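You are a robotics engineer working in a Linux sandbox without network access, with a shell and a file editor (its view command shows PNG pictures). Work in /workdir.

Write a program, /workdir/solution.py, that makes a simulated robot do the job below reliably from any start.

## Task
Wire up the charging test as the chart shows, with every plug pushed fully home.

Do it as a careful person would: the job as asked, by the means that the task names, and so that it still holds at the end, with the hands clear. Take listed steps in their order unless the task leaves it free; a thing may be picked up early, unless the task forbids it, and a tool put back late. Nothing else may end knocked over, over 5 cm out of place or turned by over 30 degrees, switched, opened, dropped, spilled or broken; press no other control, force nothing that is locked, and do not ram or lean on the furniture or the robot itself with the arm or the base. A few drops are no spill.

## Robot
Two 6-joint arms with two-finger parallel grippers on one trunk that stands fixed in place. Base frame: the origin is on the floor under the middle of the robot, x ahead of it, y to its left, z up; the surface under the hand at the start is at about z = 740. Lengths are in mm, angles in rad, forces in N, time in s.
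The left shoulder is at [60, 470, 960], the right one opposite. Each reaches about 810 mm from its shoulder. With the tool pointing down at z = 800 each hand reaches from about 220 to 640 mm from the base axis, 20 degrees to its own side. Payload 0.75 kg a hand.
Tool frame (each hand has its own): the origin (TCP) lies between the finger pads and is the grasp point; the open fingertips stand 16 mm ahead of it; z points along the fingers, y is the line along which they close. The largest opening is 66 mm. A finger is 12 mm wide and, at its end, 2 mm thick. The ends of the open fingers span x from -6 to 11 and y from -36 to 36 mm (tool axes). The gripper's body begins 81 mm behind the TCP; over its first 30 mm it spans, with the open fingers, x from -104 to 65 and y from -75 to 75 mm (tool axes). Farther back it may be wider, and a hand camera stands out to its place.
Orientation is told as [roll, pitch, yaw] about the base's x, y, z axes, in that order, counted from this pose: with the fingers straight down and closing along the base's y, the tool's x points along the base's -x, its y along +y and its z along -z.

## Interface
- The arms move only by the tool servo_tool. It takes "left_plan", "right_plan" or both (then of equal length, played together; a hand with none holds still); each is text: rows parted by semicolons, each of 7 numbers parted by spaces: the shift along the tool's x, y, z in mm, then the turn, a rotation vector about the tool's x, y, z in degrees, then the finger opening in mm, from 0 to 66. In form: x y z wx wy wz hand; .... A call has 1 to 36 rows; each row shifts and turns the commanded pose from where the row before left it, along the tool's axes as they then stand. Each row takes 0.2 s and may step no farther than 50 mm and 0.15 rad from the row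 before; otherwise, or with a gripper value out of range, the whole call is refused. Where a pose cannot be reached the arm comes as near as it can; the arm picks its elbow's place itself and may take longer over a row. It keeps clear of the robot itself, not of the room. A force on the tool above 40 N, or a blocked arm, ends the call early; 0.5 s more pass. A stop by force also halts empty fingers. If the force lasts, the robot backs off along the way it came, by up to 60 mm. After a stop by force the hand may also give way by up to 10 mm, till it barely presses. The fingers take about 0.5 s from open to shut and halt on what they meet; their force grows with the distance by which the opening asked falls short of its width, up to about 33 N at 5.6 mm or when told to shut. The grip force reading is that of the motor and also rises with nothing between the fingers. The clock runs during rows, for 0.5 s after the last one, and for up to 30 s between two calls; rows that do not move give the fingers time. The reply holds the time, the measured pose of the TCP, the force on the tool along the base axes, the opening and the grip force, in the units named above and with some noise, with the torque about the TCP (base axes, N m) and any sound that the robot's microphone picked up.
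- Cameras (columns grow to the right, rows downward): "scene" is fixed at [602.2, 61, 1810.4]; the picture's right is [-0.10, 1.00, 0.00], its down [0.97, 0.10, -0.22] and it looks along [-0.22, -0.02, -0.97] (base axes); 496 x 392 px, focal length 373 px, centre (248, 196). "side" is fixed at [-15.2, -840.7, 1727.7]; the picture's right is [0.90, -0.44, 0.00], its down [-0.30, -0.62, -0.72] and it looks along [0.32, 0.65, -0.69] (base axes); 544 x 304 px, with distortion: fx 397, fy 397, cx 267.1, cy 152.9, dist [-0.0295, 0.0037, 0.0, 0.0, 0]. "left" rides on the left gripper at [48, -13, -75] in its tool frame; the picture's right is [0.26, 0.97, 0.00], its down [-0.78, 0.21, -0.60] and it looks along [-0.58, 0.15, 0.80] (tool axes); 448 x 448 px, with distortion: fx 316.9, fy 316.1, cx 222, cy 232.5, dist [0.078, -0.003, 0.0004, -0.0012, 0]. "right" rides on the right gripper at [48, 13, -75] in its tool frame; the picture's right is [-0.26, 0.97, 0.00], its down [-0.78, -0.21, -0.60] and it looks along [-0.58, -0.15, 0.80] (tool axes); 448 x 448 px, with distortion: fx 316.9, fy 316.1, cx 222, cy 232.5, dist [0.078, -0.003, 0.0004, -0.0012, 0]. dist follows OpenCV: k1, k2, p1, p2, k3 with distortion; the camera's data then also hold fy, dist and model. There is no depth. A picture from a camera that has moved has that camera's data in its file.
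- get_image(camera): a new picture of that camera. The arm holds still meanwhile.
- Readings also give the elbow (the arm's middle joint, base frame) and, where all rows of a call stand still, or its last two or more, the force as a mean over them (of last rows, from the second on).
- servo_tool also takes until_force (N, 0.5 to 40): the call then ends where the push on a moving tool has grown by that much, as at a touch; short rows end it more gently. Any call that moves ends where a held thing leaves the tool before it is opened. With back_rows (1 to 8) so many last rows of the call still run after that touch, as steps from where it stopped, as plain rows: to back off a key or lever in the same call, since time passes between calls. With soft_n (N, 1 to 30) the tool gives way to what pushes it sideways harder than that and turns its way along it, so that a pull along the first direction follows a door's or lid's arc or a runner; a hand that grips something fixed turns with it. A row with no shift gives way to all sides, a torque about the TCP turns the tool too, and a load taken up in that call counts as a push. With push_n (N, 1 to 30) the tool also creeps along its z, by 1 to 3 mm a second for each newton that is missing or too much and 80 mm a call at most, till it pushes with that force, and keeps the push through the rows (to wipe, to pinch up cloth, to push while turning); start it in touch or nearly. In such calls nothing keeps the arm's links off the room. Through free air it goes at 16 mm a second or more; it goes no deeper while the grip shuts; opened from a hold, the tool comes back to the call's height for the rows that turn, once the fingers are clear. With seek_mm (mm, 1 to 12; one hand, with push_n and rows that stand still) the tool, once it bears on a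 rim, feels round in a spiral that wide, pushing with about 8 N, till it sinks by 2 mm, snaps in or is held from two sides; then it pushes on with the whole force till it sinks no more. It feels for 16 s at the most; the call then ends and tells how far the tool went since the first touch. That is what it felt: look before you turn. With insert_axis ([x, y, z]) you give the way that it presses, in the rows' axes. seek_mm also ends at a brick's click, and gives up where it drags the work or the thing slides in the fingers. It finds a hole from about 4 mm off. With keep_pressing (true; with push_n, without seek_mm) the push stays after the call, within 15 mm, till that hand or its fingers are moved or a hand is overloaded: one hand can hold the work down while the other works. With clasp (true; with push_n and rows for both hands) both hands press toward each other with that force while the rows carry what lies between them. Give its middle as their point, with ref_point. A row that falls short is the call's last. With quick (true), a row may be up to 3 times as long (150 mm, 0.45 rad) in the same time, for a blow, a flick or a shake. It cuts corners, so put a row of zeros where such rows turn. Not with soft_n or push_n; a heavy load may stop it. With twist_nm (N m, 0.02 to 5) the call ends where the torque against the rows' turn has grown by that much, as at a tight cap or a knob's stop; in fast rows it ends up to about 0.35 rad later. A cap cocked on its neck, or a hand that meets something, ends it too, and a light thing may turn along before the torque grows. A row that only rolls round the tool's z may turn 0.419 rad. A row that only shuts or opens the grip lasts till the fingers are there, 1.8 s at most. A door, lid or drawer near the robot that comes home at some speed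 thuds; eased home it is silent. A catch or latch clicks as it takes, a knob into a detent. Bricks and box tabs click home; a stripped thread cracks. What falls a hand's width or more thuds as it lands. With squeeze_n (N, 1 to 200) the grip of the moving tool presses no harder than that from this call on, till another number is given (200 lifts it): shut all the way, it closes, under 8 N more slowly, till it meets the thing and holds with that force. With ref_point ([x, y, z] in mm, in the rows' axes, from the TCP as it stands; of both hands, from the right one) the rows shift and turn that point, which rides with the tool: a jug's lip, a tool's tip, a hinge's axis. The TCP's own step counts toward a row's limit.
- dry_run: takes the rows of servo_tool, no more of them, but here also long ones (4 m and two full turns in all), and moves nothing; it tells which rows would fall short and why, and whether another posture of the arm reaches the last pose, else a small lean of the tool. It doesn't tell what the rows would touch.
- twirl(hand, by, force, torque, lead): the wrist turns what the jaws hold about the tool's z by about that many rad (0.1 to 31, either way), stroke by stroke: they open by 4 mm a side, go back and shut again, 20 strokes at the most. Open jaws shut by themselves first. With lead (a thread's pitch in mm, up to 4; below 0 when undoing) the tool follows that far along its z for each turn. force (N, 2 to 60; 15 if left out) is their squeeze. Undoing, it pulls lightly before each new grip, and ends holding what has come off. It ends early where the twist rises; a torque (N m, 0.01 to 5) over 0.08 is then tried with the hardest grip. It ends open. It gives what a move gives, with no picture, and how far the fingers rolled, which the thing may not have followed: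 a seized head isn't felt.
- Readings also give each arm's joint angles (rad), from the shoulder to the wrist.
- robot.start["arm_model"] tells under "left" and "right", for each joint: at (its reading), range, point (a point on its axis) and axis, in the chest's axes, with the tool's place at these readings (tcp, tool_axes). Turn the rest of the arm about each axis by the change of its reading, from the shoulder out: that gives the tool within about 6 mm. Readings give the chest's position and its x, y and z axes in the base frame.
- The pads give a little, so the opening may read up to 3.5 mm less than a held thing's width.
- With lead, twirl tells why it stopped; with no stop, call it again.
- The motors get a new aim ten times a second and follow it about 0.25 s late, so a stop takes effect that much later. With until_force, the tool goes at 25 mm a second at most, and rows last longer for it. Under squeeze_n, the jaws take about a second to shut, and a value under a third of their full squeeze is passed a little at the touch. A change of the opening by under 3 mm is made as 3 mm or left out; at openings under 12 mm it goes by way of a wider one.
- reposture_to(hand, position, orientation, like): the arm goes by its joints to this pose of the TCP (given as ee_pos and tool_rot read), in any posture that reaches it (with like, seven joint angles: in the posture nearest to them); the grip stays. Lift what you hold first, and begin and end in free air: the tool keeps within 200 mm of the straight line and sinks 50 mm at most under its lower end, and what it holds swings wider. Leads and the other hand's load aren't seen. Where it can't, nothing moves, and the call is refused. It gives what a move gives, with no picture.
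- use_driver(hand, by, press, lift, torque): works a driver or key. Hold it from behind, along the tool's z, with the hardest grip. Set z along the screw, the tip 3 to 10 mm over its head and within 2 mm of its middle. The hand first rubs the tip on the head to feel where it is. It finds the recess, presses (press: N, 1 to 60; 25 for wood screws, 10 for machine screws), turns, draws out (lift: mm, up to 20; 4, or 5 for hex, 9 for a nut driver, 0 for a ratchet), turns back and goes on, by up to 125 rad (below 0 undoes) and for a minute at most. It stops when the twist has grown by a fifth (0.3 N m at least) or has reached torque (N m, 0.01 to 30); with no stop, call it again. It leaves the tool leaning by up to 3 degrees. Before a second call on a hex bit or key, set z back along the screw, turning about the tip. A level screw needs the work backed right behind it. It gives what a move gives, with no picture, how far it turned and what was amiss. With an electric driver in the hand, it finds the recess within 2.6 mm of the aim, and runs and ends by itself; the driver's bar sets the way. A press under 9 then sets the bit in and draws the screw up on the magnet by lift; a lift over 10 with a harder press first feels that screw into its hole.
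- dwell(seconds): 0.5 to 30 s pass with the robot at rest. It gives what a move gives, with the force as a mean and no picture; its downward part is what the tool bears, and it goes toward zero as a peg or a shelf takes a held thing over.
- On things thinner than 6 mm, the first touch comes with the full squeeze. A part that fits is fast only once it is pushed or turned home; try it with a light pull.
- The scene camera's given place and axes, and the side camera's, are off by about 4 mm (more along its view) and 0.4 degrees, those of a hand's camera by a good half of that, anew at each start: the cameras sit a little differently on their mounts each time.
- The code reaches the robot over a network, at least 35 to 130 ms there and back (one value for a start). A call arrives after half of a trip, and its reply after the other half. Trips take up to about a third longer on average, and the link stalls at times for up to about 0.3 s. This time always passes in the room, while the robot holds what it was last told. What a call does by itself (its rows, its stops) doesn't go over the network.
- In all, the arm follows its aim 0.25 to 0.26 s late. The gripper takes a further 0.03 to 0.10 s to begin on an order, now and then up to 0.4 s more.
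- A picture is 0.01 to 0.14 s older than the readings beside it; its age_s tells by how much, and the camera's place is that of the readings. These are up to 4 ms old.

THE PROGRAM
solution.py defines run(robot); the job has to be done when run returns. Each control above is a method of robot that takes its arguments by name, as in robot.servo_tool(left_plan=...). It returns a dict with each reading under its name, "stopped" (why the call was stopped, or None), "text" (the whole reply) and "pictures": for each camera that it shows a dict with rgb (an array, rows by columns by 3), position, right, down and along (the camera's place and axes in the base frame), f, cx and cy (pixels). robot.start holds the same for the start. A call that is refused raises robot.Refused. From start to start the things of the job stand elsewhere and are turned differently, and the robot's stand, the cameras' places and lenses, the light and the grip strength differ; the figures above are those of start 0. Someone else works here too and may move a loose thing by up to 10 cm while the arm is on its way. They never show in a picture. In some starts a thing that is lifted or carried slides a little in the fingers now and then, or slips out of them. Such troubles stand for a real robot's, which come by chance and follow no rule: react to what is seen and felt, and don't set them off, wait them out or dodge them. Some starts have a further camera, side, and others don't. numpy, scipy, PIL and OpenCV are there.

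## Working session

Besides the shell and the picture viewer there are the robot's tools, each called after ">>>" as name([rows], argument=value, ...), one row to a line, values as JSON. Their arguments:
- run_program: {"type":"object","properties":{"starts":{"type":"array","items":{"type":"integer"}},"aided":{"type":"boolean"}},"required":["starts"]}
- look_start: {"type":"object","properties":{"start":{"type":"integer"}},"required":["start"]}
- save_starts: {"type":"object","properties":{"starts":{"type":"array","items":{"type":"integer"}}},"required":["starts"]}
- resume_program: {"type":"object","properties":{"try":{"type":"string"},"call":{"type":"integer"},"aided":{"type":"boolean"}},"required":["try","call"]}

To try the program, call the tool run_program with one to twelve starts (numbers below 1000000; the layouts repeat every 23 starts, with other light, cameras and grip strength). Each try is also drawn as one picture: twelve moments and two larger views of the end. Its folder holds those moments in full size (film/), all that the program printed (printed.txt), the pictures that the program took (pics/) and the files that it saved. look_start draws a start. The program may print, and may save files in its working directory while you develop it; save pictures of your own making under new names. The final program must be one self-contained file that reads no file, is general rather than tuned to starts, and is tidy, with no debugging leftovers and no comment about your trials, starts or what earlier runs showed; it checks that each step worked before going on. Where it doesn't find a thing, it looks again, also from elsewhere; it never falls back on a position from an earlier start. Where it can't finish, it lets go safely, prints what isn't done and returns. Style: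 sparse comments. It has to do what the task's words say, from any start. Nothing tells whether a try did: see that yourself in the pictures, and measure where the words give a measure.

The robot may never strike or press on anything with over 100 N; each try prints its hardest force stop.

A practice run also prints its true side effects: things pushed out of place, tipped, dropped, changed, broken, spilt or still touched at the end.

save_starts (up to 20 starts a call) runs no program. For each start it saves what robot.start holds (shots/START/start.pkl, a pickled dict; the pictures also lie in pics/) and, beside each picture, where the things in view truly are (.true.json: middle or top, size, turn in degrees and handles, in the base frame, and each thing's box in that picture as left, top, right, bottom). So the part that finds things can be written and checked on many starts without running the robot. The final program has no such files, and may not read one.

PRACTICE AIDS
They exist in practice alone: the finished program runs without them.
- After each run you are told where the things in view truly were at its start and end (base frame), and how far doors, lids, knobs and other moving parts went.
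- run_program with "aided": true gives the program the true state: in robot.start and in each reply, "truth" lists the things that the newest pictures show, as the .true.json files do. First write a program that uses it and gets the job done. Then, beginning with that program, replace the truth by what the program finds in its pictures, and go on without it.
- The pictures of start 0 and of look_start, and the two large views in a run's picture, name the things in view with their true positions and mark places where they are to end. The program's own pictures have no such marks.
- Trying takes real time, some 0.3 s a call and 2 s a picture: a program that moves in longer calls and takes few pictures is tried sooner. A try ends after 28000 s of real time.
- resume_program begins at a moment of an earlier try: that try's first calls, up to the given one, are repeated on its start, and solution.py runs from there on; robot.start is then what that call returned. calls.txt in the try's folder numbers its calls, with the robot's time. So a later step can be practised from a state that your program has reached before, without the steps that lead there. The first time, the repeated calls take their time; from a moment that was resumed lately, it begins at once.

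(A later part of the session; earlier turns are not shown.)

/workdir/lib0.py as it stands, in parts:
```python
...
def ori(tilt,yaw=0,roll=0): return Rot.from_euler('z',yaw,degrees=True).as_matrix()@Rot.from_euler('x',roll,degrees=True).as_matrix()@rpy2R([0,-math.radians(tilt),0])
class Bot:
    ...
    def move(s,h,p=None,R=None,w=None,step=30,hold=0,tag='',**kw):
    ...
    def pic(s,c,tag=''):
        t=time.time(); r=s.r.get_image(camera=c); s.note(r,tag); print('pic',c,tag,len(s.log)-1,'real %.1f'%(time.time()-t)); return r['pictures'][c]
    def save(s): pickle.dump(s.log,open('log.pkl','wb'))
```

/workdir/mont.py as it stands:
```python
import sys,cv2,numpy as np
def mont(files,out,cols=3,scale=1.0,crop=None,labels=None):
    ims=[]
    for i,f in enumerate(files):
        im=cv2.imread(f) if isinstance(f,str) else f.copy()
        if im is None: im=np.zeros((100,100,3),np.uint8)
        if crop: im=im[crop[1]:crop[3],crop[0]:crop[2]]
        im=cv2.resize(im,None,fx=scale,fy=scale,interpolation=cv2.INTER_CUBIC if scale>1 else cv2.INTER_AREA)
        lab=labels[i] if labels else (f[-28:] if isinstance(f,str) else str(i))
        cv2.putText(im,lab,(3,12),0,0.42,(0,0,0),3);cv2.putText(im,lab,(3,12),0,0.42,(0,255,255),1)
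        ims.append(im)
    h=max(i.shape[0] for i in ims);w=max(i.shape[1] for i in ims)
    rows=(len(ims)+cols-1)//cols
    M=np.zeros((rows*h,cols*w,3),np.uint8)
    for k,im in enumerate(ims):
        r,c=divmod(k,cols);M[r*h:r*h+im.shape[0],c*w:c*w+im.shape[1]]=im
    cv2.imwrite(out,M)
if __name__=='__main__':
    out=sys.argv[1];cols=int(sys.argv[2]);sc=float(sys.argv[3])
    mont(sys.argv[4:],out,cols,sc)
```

```bash
cd /workdir; ls runs/003_start0 runs/003_start0/pics | head -70; head -c 2500 runs/003_start0/printed.txt; head -5 runs/003_start0/calls.txt; python3 mont.py v/a.png 4 1.1 runs/003_start0/pics/*{left,right}.png
```

```text
runs/003_start0:
calls.txt
film
film.png
log.pkl
pics
printed.txt
solution.py

runs/003_start0/pics:
000_left.json
000_left.png
000_right.json
000_right.png
000_scene.json
000_scene.png
000_side.json
000_side.png
002_left.json
002_left.png
006_left.json
006_left.png
008_left.json
008_left.png
010_left.json
010_left.png
012_left.json
012_left.png
015_left.json
015_left.png
017_left.json
017_left.png
019_left.json
019_left.png
022_right.json
022_right.png
024_right.json
024_right.png
026_right.json
026_right.png
028_right.json
028_right.png
031_right.json
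031_right.png
033_right.json
033_right.png
034_scene.json
034_scene.png
/workdir/runs/003_start0 ['Refused', 'start']
 left t=2.2 cmd=[400. 130. 900.] err=[ 2.1 -0.8  6.2] aerr=[-0.74 -0.23  0.46] F=[0.9, -1.0, 2.1] w=66.1 g=0.0 stop=None real=2.2 pics=[]
clock: 2.2
left_ee_pos: [402.1, 129.2, 906.2]
left_tool_rot: [-0.017, -0.702, 0.019]
left_contact_force: [0.9, -1.0, 2.1]
left_wrist_torque: [0.03, 0.01, 0.0]
left_width: 66.1
left_gripper_force: 0.0
left_joint angles: [1.011, 0.323, 0.0, 1.836, -0.887, 0.778, 1.614]
left_elbow: [141.0, 341.0, 1226.1]
right_ee_pos: [264.0, -117.6, 1069.2]
right_tool_rot: [-0.016, 0.009, 0.005]
right_contact_force: [0.4, 1.1, 1.7]
right_wrist_torque: [-0.04, 0.07, 0.04]
right_width: 66.1
right_gripper_force: 0.1
right_joint angles: [1.045, 0.178, 0.0, 1.312, 0.0, 1.67, 1.04]
right_elbow: [115.9, -373.1, 1244.8]
left joints allow a turn about the tool's z of: [4.538, -1.396]
chest position: [-0.1, -0.1, 960.0]
chest axes: [[1.0, 0.0, 0.0], [0.0, 1.0, 0.0], [0.0, 0.0, 1.0]]
['stopped', 'text', 'clock', 'left_ee_pos', 'left_tool_rot', 'left_contact_force', 'left_wrist_torque', 'left_width', 'left_gripper_force', 'left_joint angles', 'left_elbow', 'right_ee_pos', 'right_tool_rot', 'right_contact_force', 'right_wrist_torque', 'right_width', 'right_gripper_force', 'right_joint angles', 'right_elbow', "left joints allow a turn about the tool's z of", 'chest position', 'chest axes', 'truth', 'pictures']
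pic left  2 real 1.4
taken ['stopped', 'text', 'taken', 'truth', 'pictures']
 left t=3.6 cmd=[400. 130. 900.] err=[ 2.4 -0.9  5.2] aerr=[-0.61 -0.28  0.29] F=[1.2, 0.4, 3.1] w=66.1 g=0.0 stop=None real=0.9 pics=[]
 left t=5.2 cmd=[470. 210. 810.] err=[ 1.8 -2.9  5.5] aerr=[-0.61 -0.51 -0.12] F=[0.4, -1.1, 1.9] w=66.1 g=0.1 stop=None real=0.9 pics=[]
pic left  5 real 0.8
 left t=6.2 cmd=[500. 163. 790.] err=[-2.3  2.   0.8] aerr=[-0.31  0.12  0.14] F=[-3.9, 4.8, 1.4] w=66.1 g=0.0 stop=None real=0.6 pics=[]
pic left  7 real 0.6
 left t=7.6 cmd=[500. 255. 790.] err=[ 0.5 -2.2 -5.1] aerr=[-0.09  0.47 -0.19] F=[4.7, -3.3, -3.0] w=66.1 g=0.0 stop=None real=1.3 pics=[]
pic left  9 real 0.6
 left t=9.8 cmd=[470.  30. 810.] err=[-1.   2.7  0.7] aerr=[-0.09  0.01  0.04] F=[-5.1, 6.9, 1.4] w=66.1 g=0.0 stop=None real=1.4 pics=[]
pic left  11 real 0.7
 left t=10.8 cmd=[495.  30. 785.] err=[-1.3  3.2  0.9] aerr=[0.13 0.12 0.11] F=[-6.4, 7.8, 1.6] w=66.1 g=0.0 stop=None real=0.9 pics=[]
pic left  13 real 1.0
 left t=12.8 cmd=[470. 150. 900.] err=[ 0.8 -2.9 -3.8] aerr=[ 0.33  0.51 -0.33] F=[4.3, -5.7, -2.3] w=66.1 g=1 2.2 s servo_tool
2 2.2 s get_image
3 3.6 s servo_tool
4 5.2 s servo_tool
5 5.2 s get_image
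```

View /workdir/v/a.png

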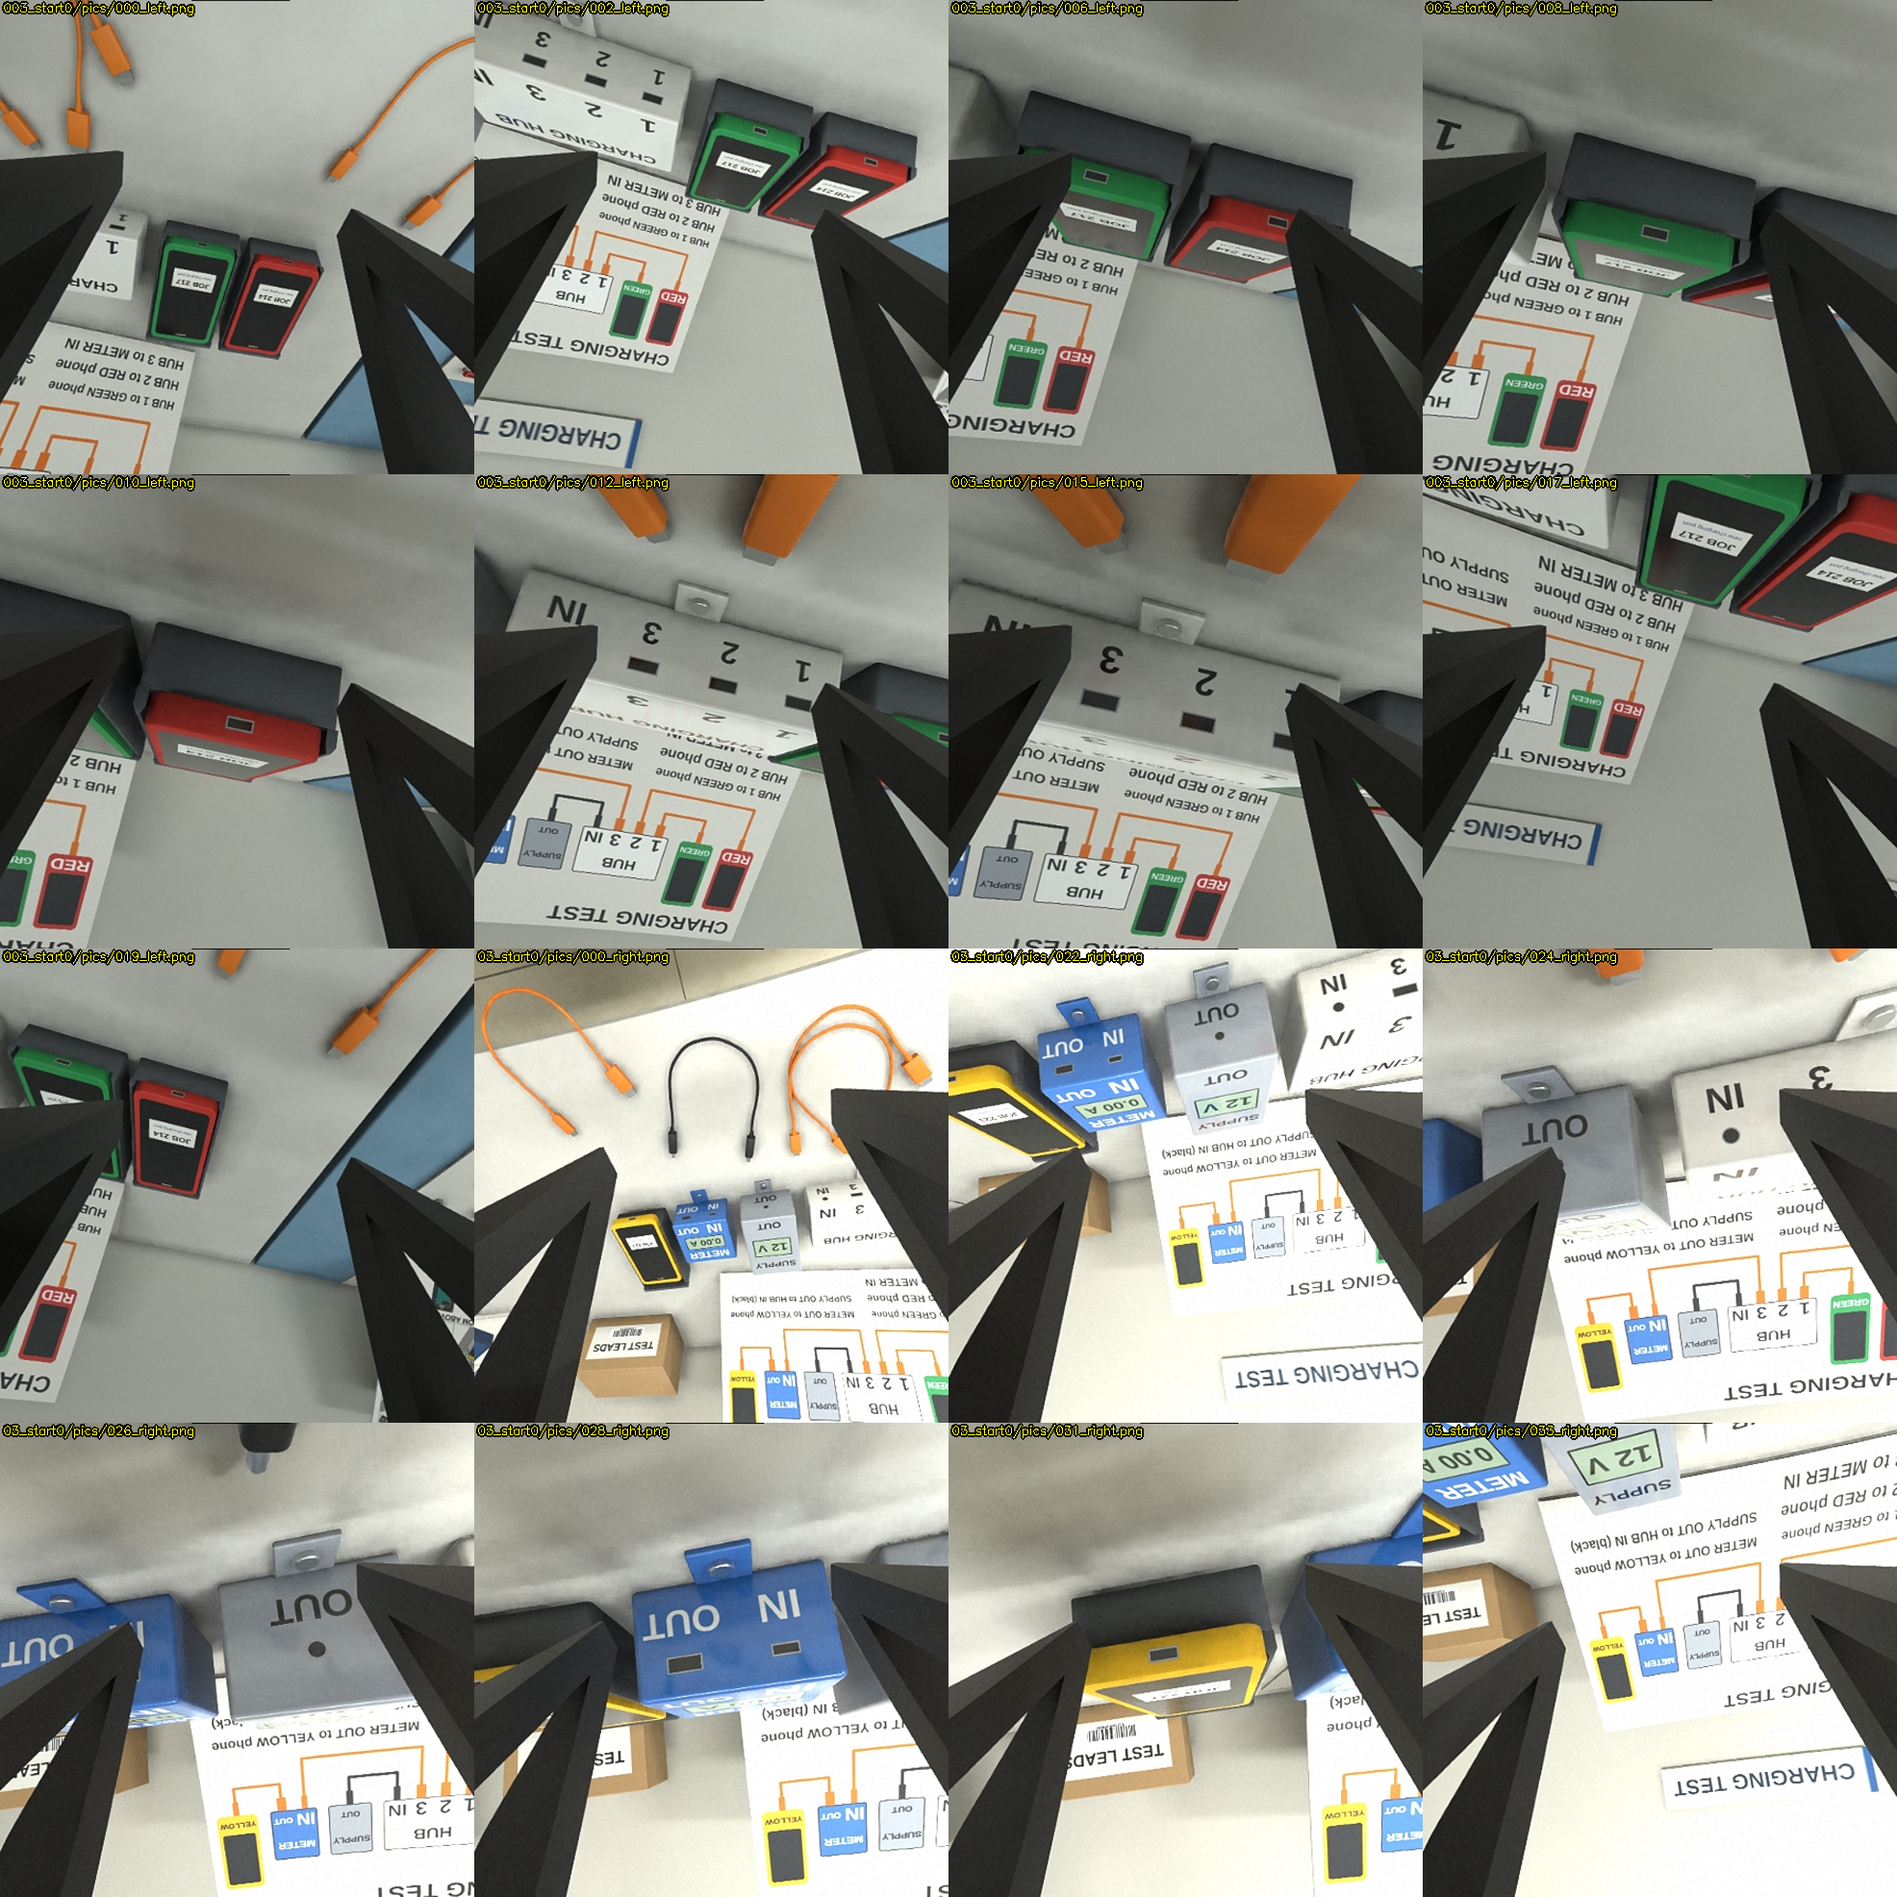

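```bash
cd /workdir; cat > tools.py <<'EOF'
import pickle,json,glob,os,numpy as np,cv2
from scipy.spatial.transform import Rotation as Rot
from mont import mont
def start(s): return pickle.load(open(f'shots/{s}/start.pkl','rb'))
def truth(s): return json.load(open(f'shots/{s}/pics/000_scene.true.json'))['things']
def rowoff(s):
    # offset of the row against start 0
    L=[(0,0),(0,0),(-50,-50),(-50,0),(0,-50),(-50,50),(-50,0),(0,50),(-50,100),(0,0),(0,-100),(-50,-50),(-50,-50),(-100,-50),(-50,50),(0,0),(-50,0),(-50,-50),(0,-100),(0,-100),(0,-50),(-50,100),(0,0)]
    return np.array([*L[s%23],0.])
def camRt(p):
    R=np.array([p['right'],p['down'],p['along']],float); u,_,v=np.linalg.svd(R); return u@v,np.array(p['position'],float)
def proj(p,X,Rt=None):
    R,t=Rt or camRt(p); Y=(np.asarray(X,float)-t)@R.T
    x=Y[...,0]/Y[...,2];y=Y[...,1]/Y[...,2]
    d=p.get('dist',np.zeros(5)); r2=x*x+y*y; k=1+d[0]*r2+d[1]*r2*r2
    xd=x*k+2*d[2]*x*y+d[3]*(r2+2*x*x); yd=y*k+d[2]*(r2+2*y*y)+2*d[3]*x*y
    return np.stack([p['f']*xd+p['cx'],p.get('fy',p['f'])*yd+p['cy']],-1)
def rect(p,o,u,v,nu,nv,Rt=None):
    g=np.mgrid[0:nv,0:nu]; X=np.array(o,float)+g[1][...,None]*np.array(u,float)+g[0][...,None]*np.array(v,float)
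    m=proj(p,X,Rt).astype(np.float32)
    return cv2.remap(np.ascontiguousarray(p['rgb'][...,::-1]),m[...,0],m[...,1],cv2.INTER_CUBIC)
def log(run): 
    d=sorted(glob.glob(f'runs/{run}*'))[0]
    return pickle.load(open(d+'/log.pkl','rb'))
EOF
cat > t1.py <<'EOF'
from tools import *
ims=[]
for s in (0,22,11):
    p=start(s)['pictures']['scene'];o=rowoff(s)
    im=rect(p,o+[720,320,785],[0,-.4,0],[-.4,0,0],1750,550)
    for y in range(300,-380,-50):
        c=int((320-y)/.4); cv2.line(im,(c,0),(c,549),(255,0,255),1); cv2.putText(im,str(y),(c+2,545),0,.45,(255,0,255))
    for x in range(700,500,-50):
        c=int((720-x)/.4); cv2.line(im,(0,c),(1749,c),(255,0,255),1); cv2.putText(im,str(x),(2,c-2),0,.45,(255,0,255))
    ims.append(im)
cv2.imwrite('v/a.png',np.vstack(ims))
EOF
python3 t1.py
```

```text
(no output)
```

View /workdir/v/a.png

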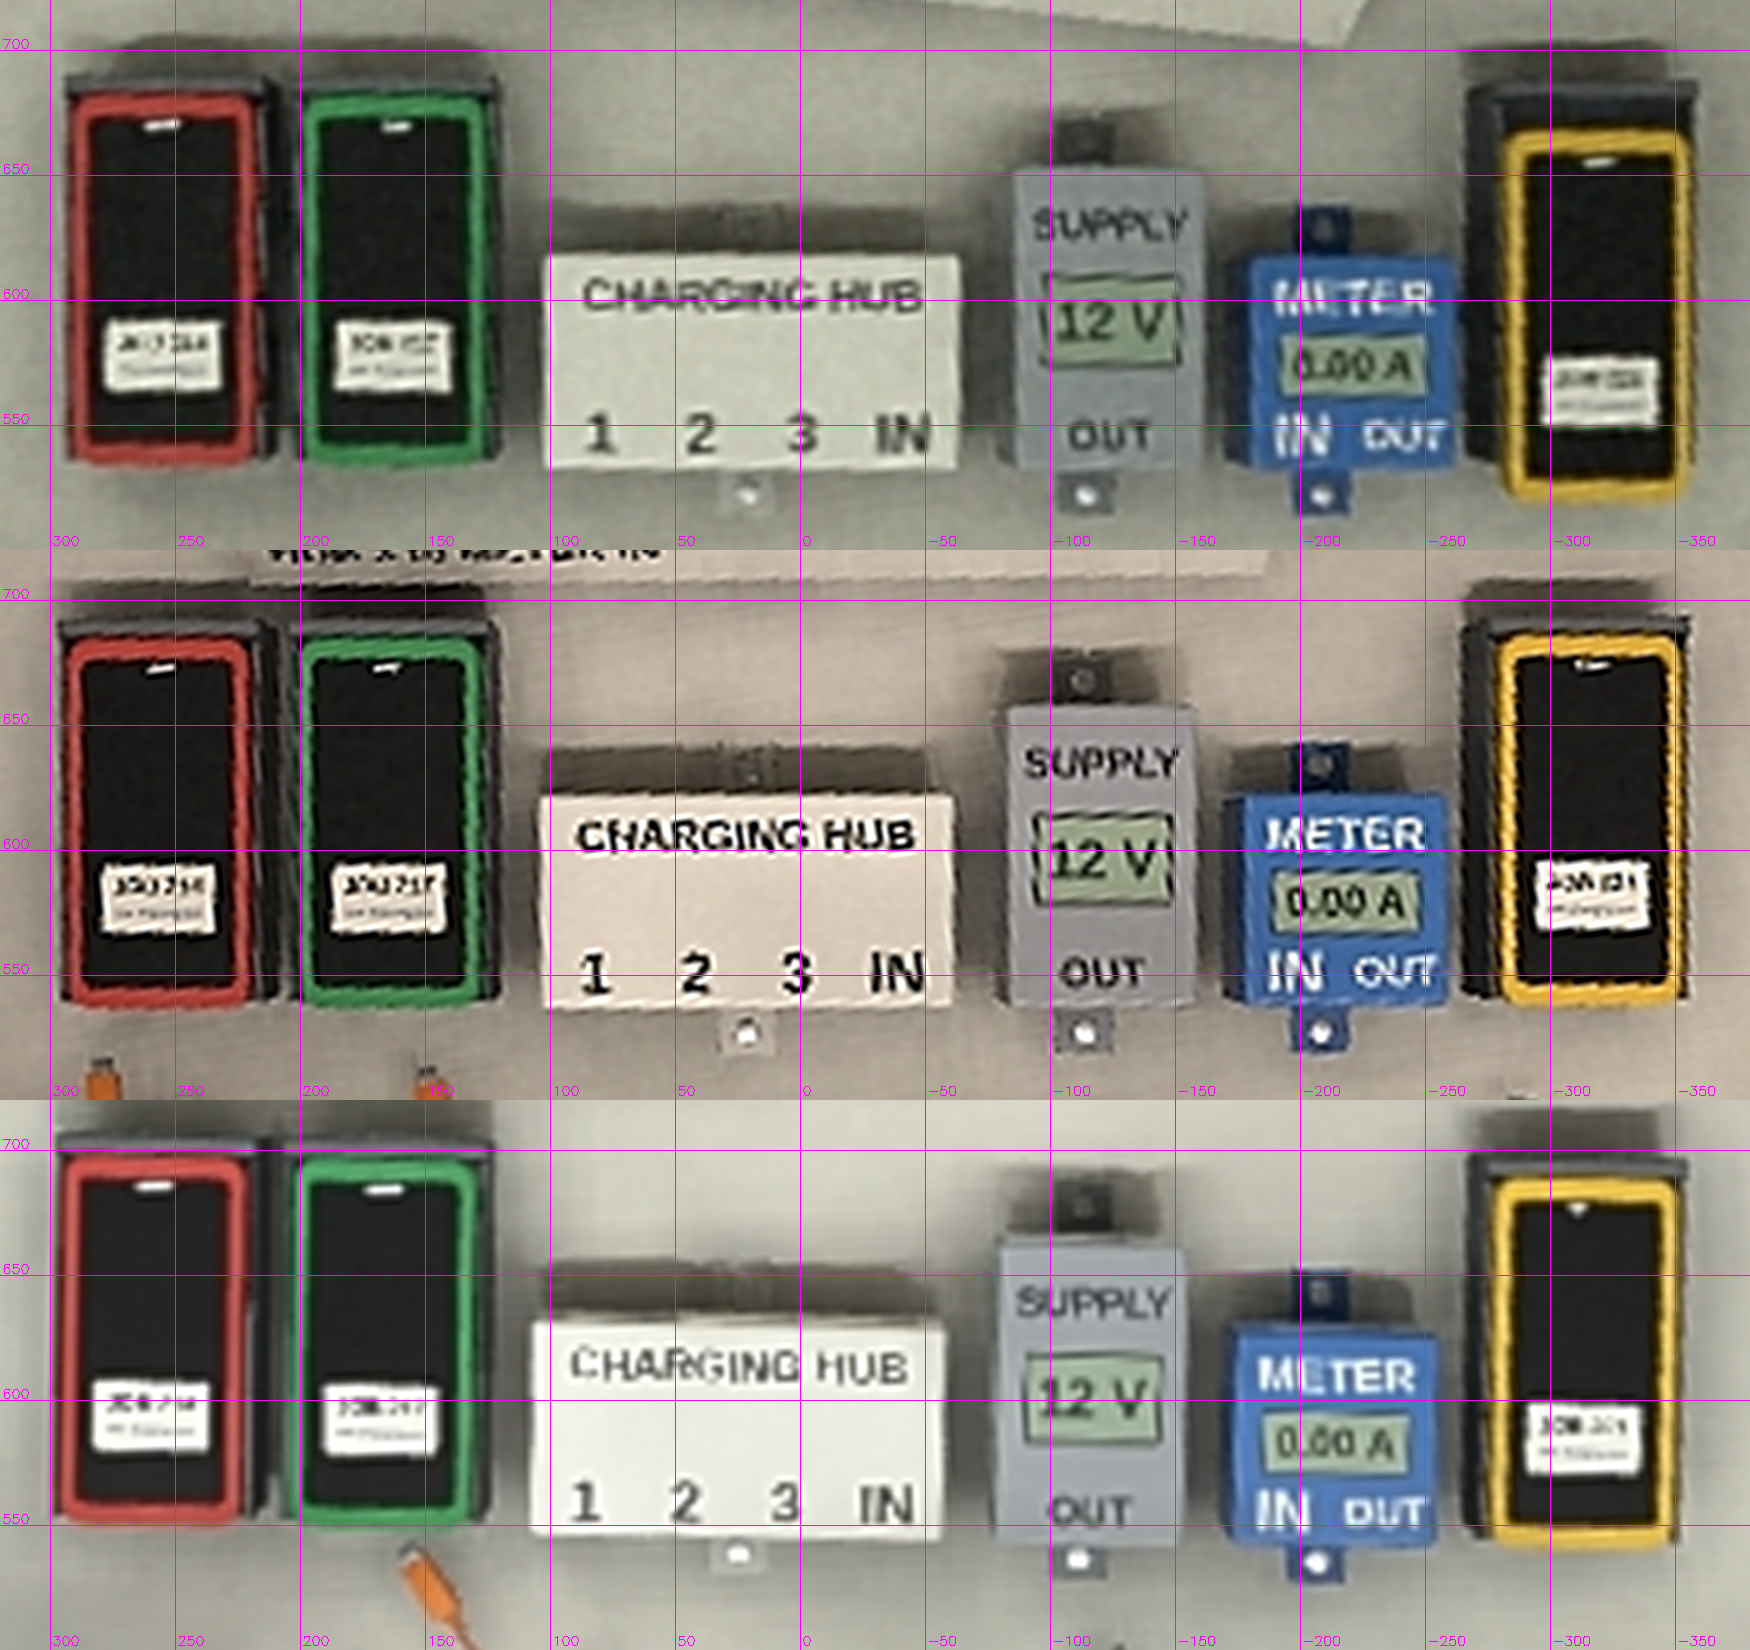

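```bash
cd /workdir; cat > t1.py <<'EOF'
from tools import *
d='runs/003_start0/pics/'
fs=['008_left','012_left','002_left','026_right','028_right','022_right']
ims=[cv2.imread(d+f+'.png')[::-1,::-1][168:448] for f in fs]
mont(ims,'v/a.png',2,2,labels=fs)
EOF
python3 t1.py
```

```text
(no output)
```

View /workdir/v/a.png

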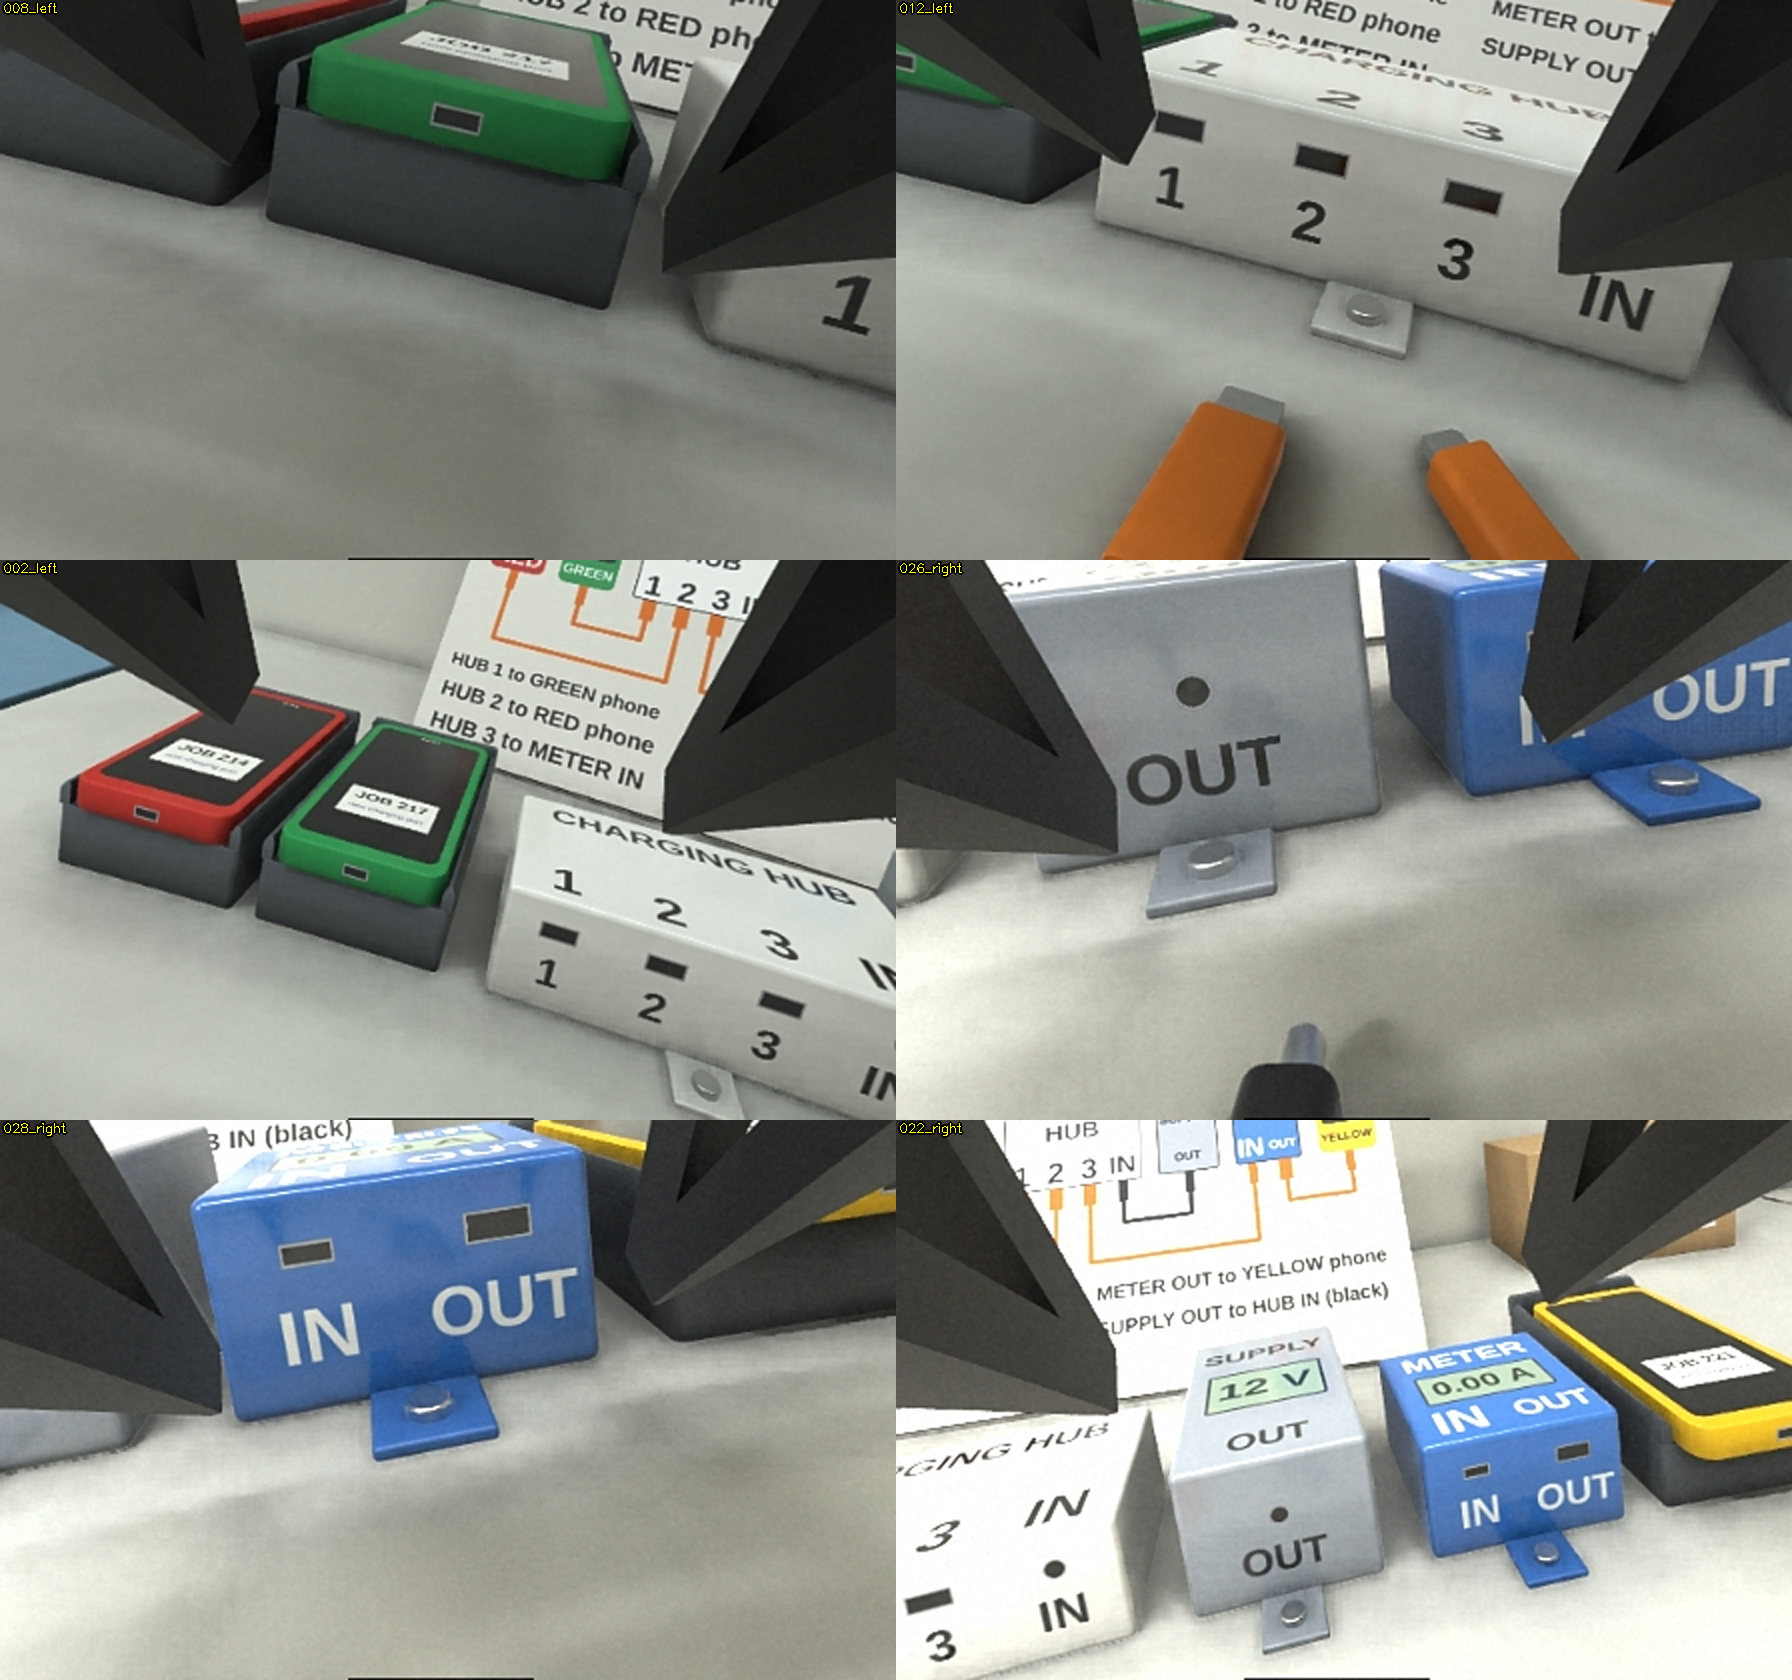

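```bash
cd /workdir; cat >> lib0.py <<'EOF'
class Kin:
    J=[0,1,3,4,5,6]
    def __init__(s,m):
        J=s.J; s.q0=np.array(m['at'])[J]; s.lim=np.array(m['range'])[J]
        s.pt=np.array(m['point'])[J]+[0,0,960]; a=np.array(m['axis'])[J]; s.ax=a/np.linalg.norm(a,axis=1)[:,None]
        s.p0=np.array(m['tcp'])+[0,0,960]; u,_,v=np.linalg.svd(np.array(m['tool_axes']).T); s.R0=u@v
    def fk(s,q,jac=False):
        R=np.eye(3);t=np.zeros(3);A=[];P=[]
        for i in range(6):
            A.append(R@s.ax[i]);P.append(R@s.pt[i]+t)
            Q=cv2.Rodrigues(s.ax[i]*(q[i]-s.q0[i]))[0]
            t=t+R@(s.pt[i]-Q@s.pt[i]);R=R@Q
        p=R@s.p0+t;R=R@s.R0
        if jac:
            A=np.array(A);return p,R,np.vstack([np.cross(A,p-np.array(P)).T,A.T])
        return p,R
    def ik(s,p,R,q):
        q=np.array(q,float)
        for _ in range(60):
            a,A,J=s.fk(q,True);e=np.r_[p-a,cv2.Rodrigues(R@A.T)[0].ravel()*200];J[3:]*=200
            if np.abs(e).max()<1e-3:break
            d=np.linalg.solve(J.T@J+4*np.eye(6),J.T@e);q=np.clip(q+d*min(1,.3/np.abs(d).max()),*s.lim.T)
        return q,np.abs(e).max()
EOF
cat > e2.py <<'EOF'
def run(robot):
    b=Bot(robot); rng=np.random.default_rng(int(robot.start['left_ee_pos'][0]*10))
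    ph=[t for t in robot.start['truth'] if 'phone' in t['name']][0]['centre']
    x0=round((ph[0]-11)/50)*50+11-74
    y0=[ph[1]-k for k in (163,255,-318) if abs((ph[1]-k+25)%50-25)<2][0]
    print('row',x0,y0)
    for h,sg,ys in (('left',1,[255,210,163,120,81,41,1,-39]),('right',-1,[-318,-270,-238,-196,-160,-121,-80,-39,1,41])):
        K=Kin(robot.start['arm_model'][h]); q=K.q0
        b.move(h,[380,sg*200,920],ori(30))
        for y in ys:
            for kind in range(3):
                for _ in range(30):
                    if kind==0: tilt=rng.uniform(30,48);yaw=rng.uniform(-5,5);p=np.array([x0-rng.uniform(35,60),y0+y+rng.uniform(-8,8),rng.uniform(782,800)])
                    elif kind==1: tilt=rng.uniform(20,45);yaw=rng.uniform(-30,30);p=np.array([x0-rng.uniform(70,200),y0+y+rng.uniform(-30,30),rng.uniform(790,840)])
                    else: tilt=rng.uniform(0,30);yaw=rng.uniform(-20,20);p=np.array([x0-rng.uniform(50,200),y0+y+rng.uniform(-30,30),rng.uniform(860,980)])
                    R=ori(tilt,yaw); q1,e=K.ik(p,R,q)
                    if e<.1 and q1[2]>.6 and abs(q1[4])>.3: break
                else: continue
                q=q1; b.move(h,p,R,hold=1); b.pic(h)
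        # friction: joint by joint
        p=np.array([x0-70,sg*100,830.]);R=ori(40);b.move(h,p,R,hold=2);q,_=K.ik(p,R,q)
        for j in range(6):
            for d in [.01,.02,.03,.04,.03,.02,.01,0,-.01,-.02,-.03,-.02,-.01,0]:
                qq=q.copy();qq[j]+=d*(1 if j<3 else 1.5)
                b.move(h,*K.fk(qq),tag='fr%d'%j)
                if d in (.04,.02,0,-.03): b.pic(h,'frp')
        b.move(h,[330,sg*350,980],ori(10))
    b.save()
EOF
cat lib0.py e2.py > solution.py; find / -iname "*.ttf" 2>/dev/null | head -3
```

```text
(no output)
```

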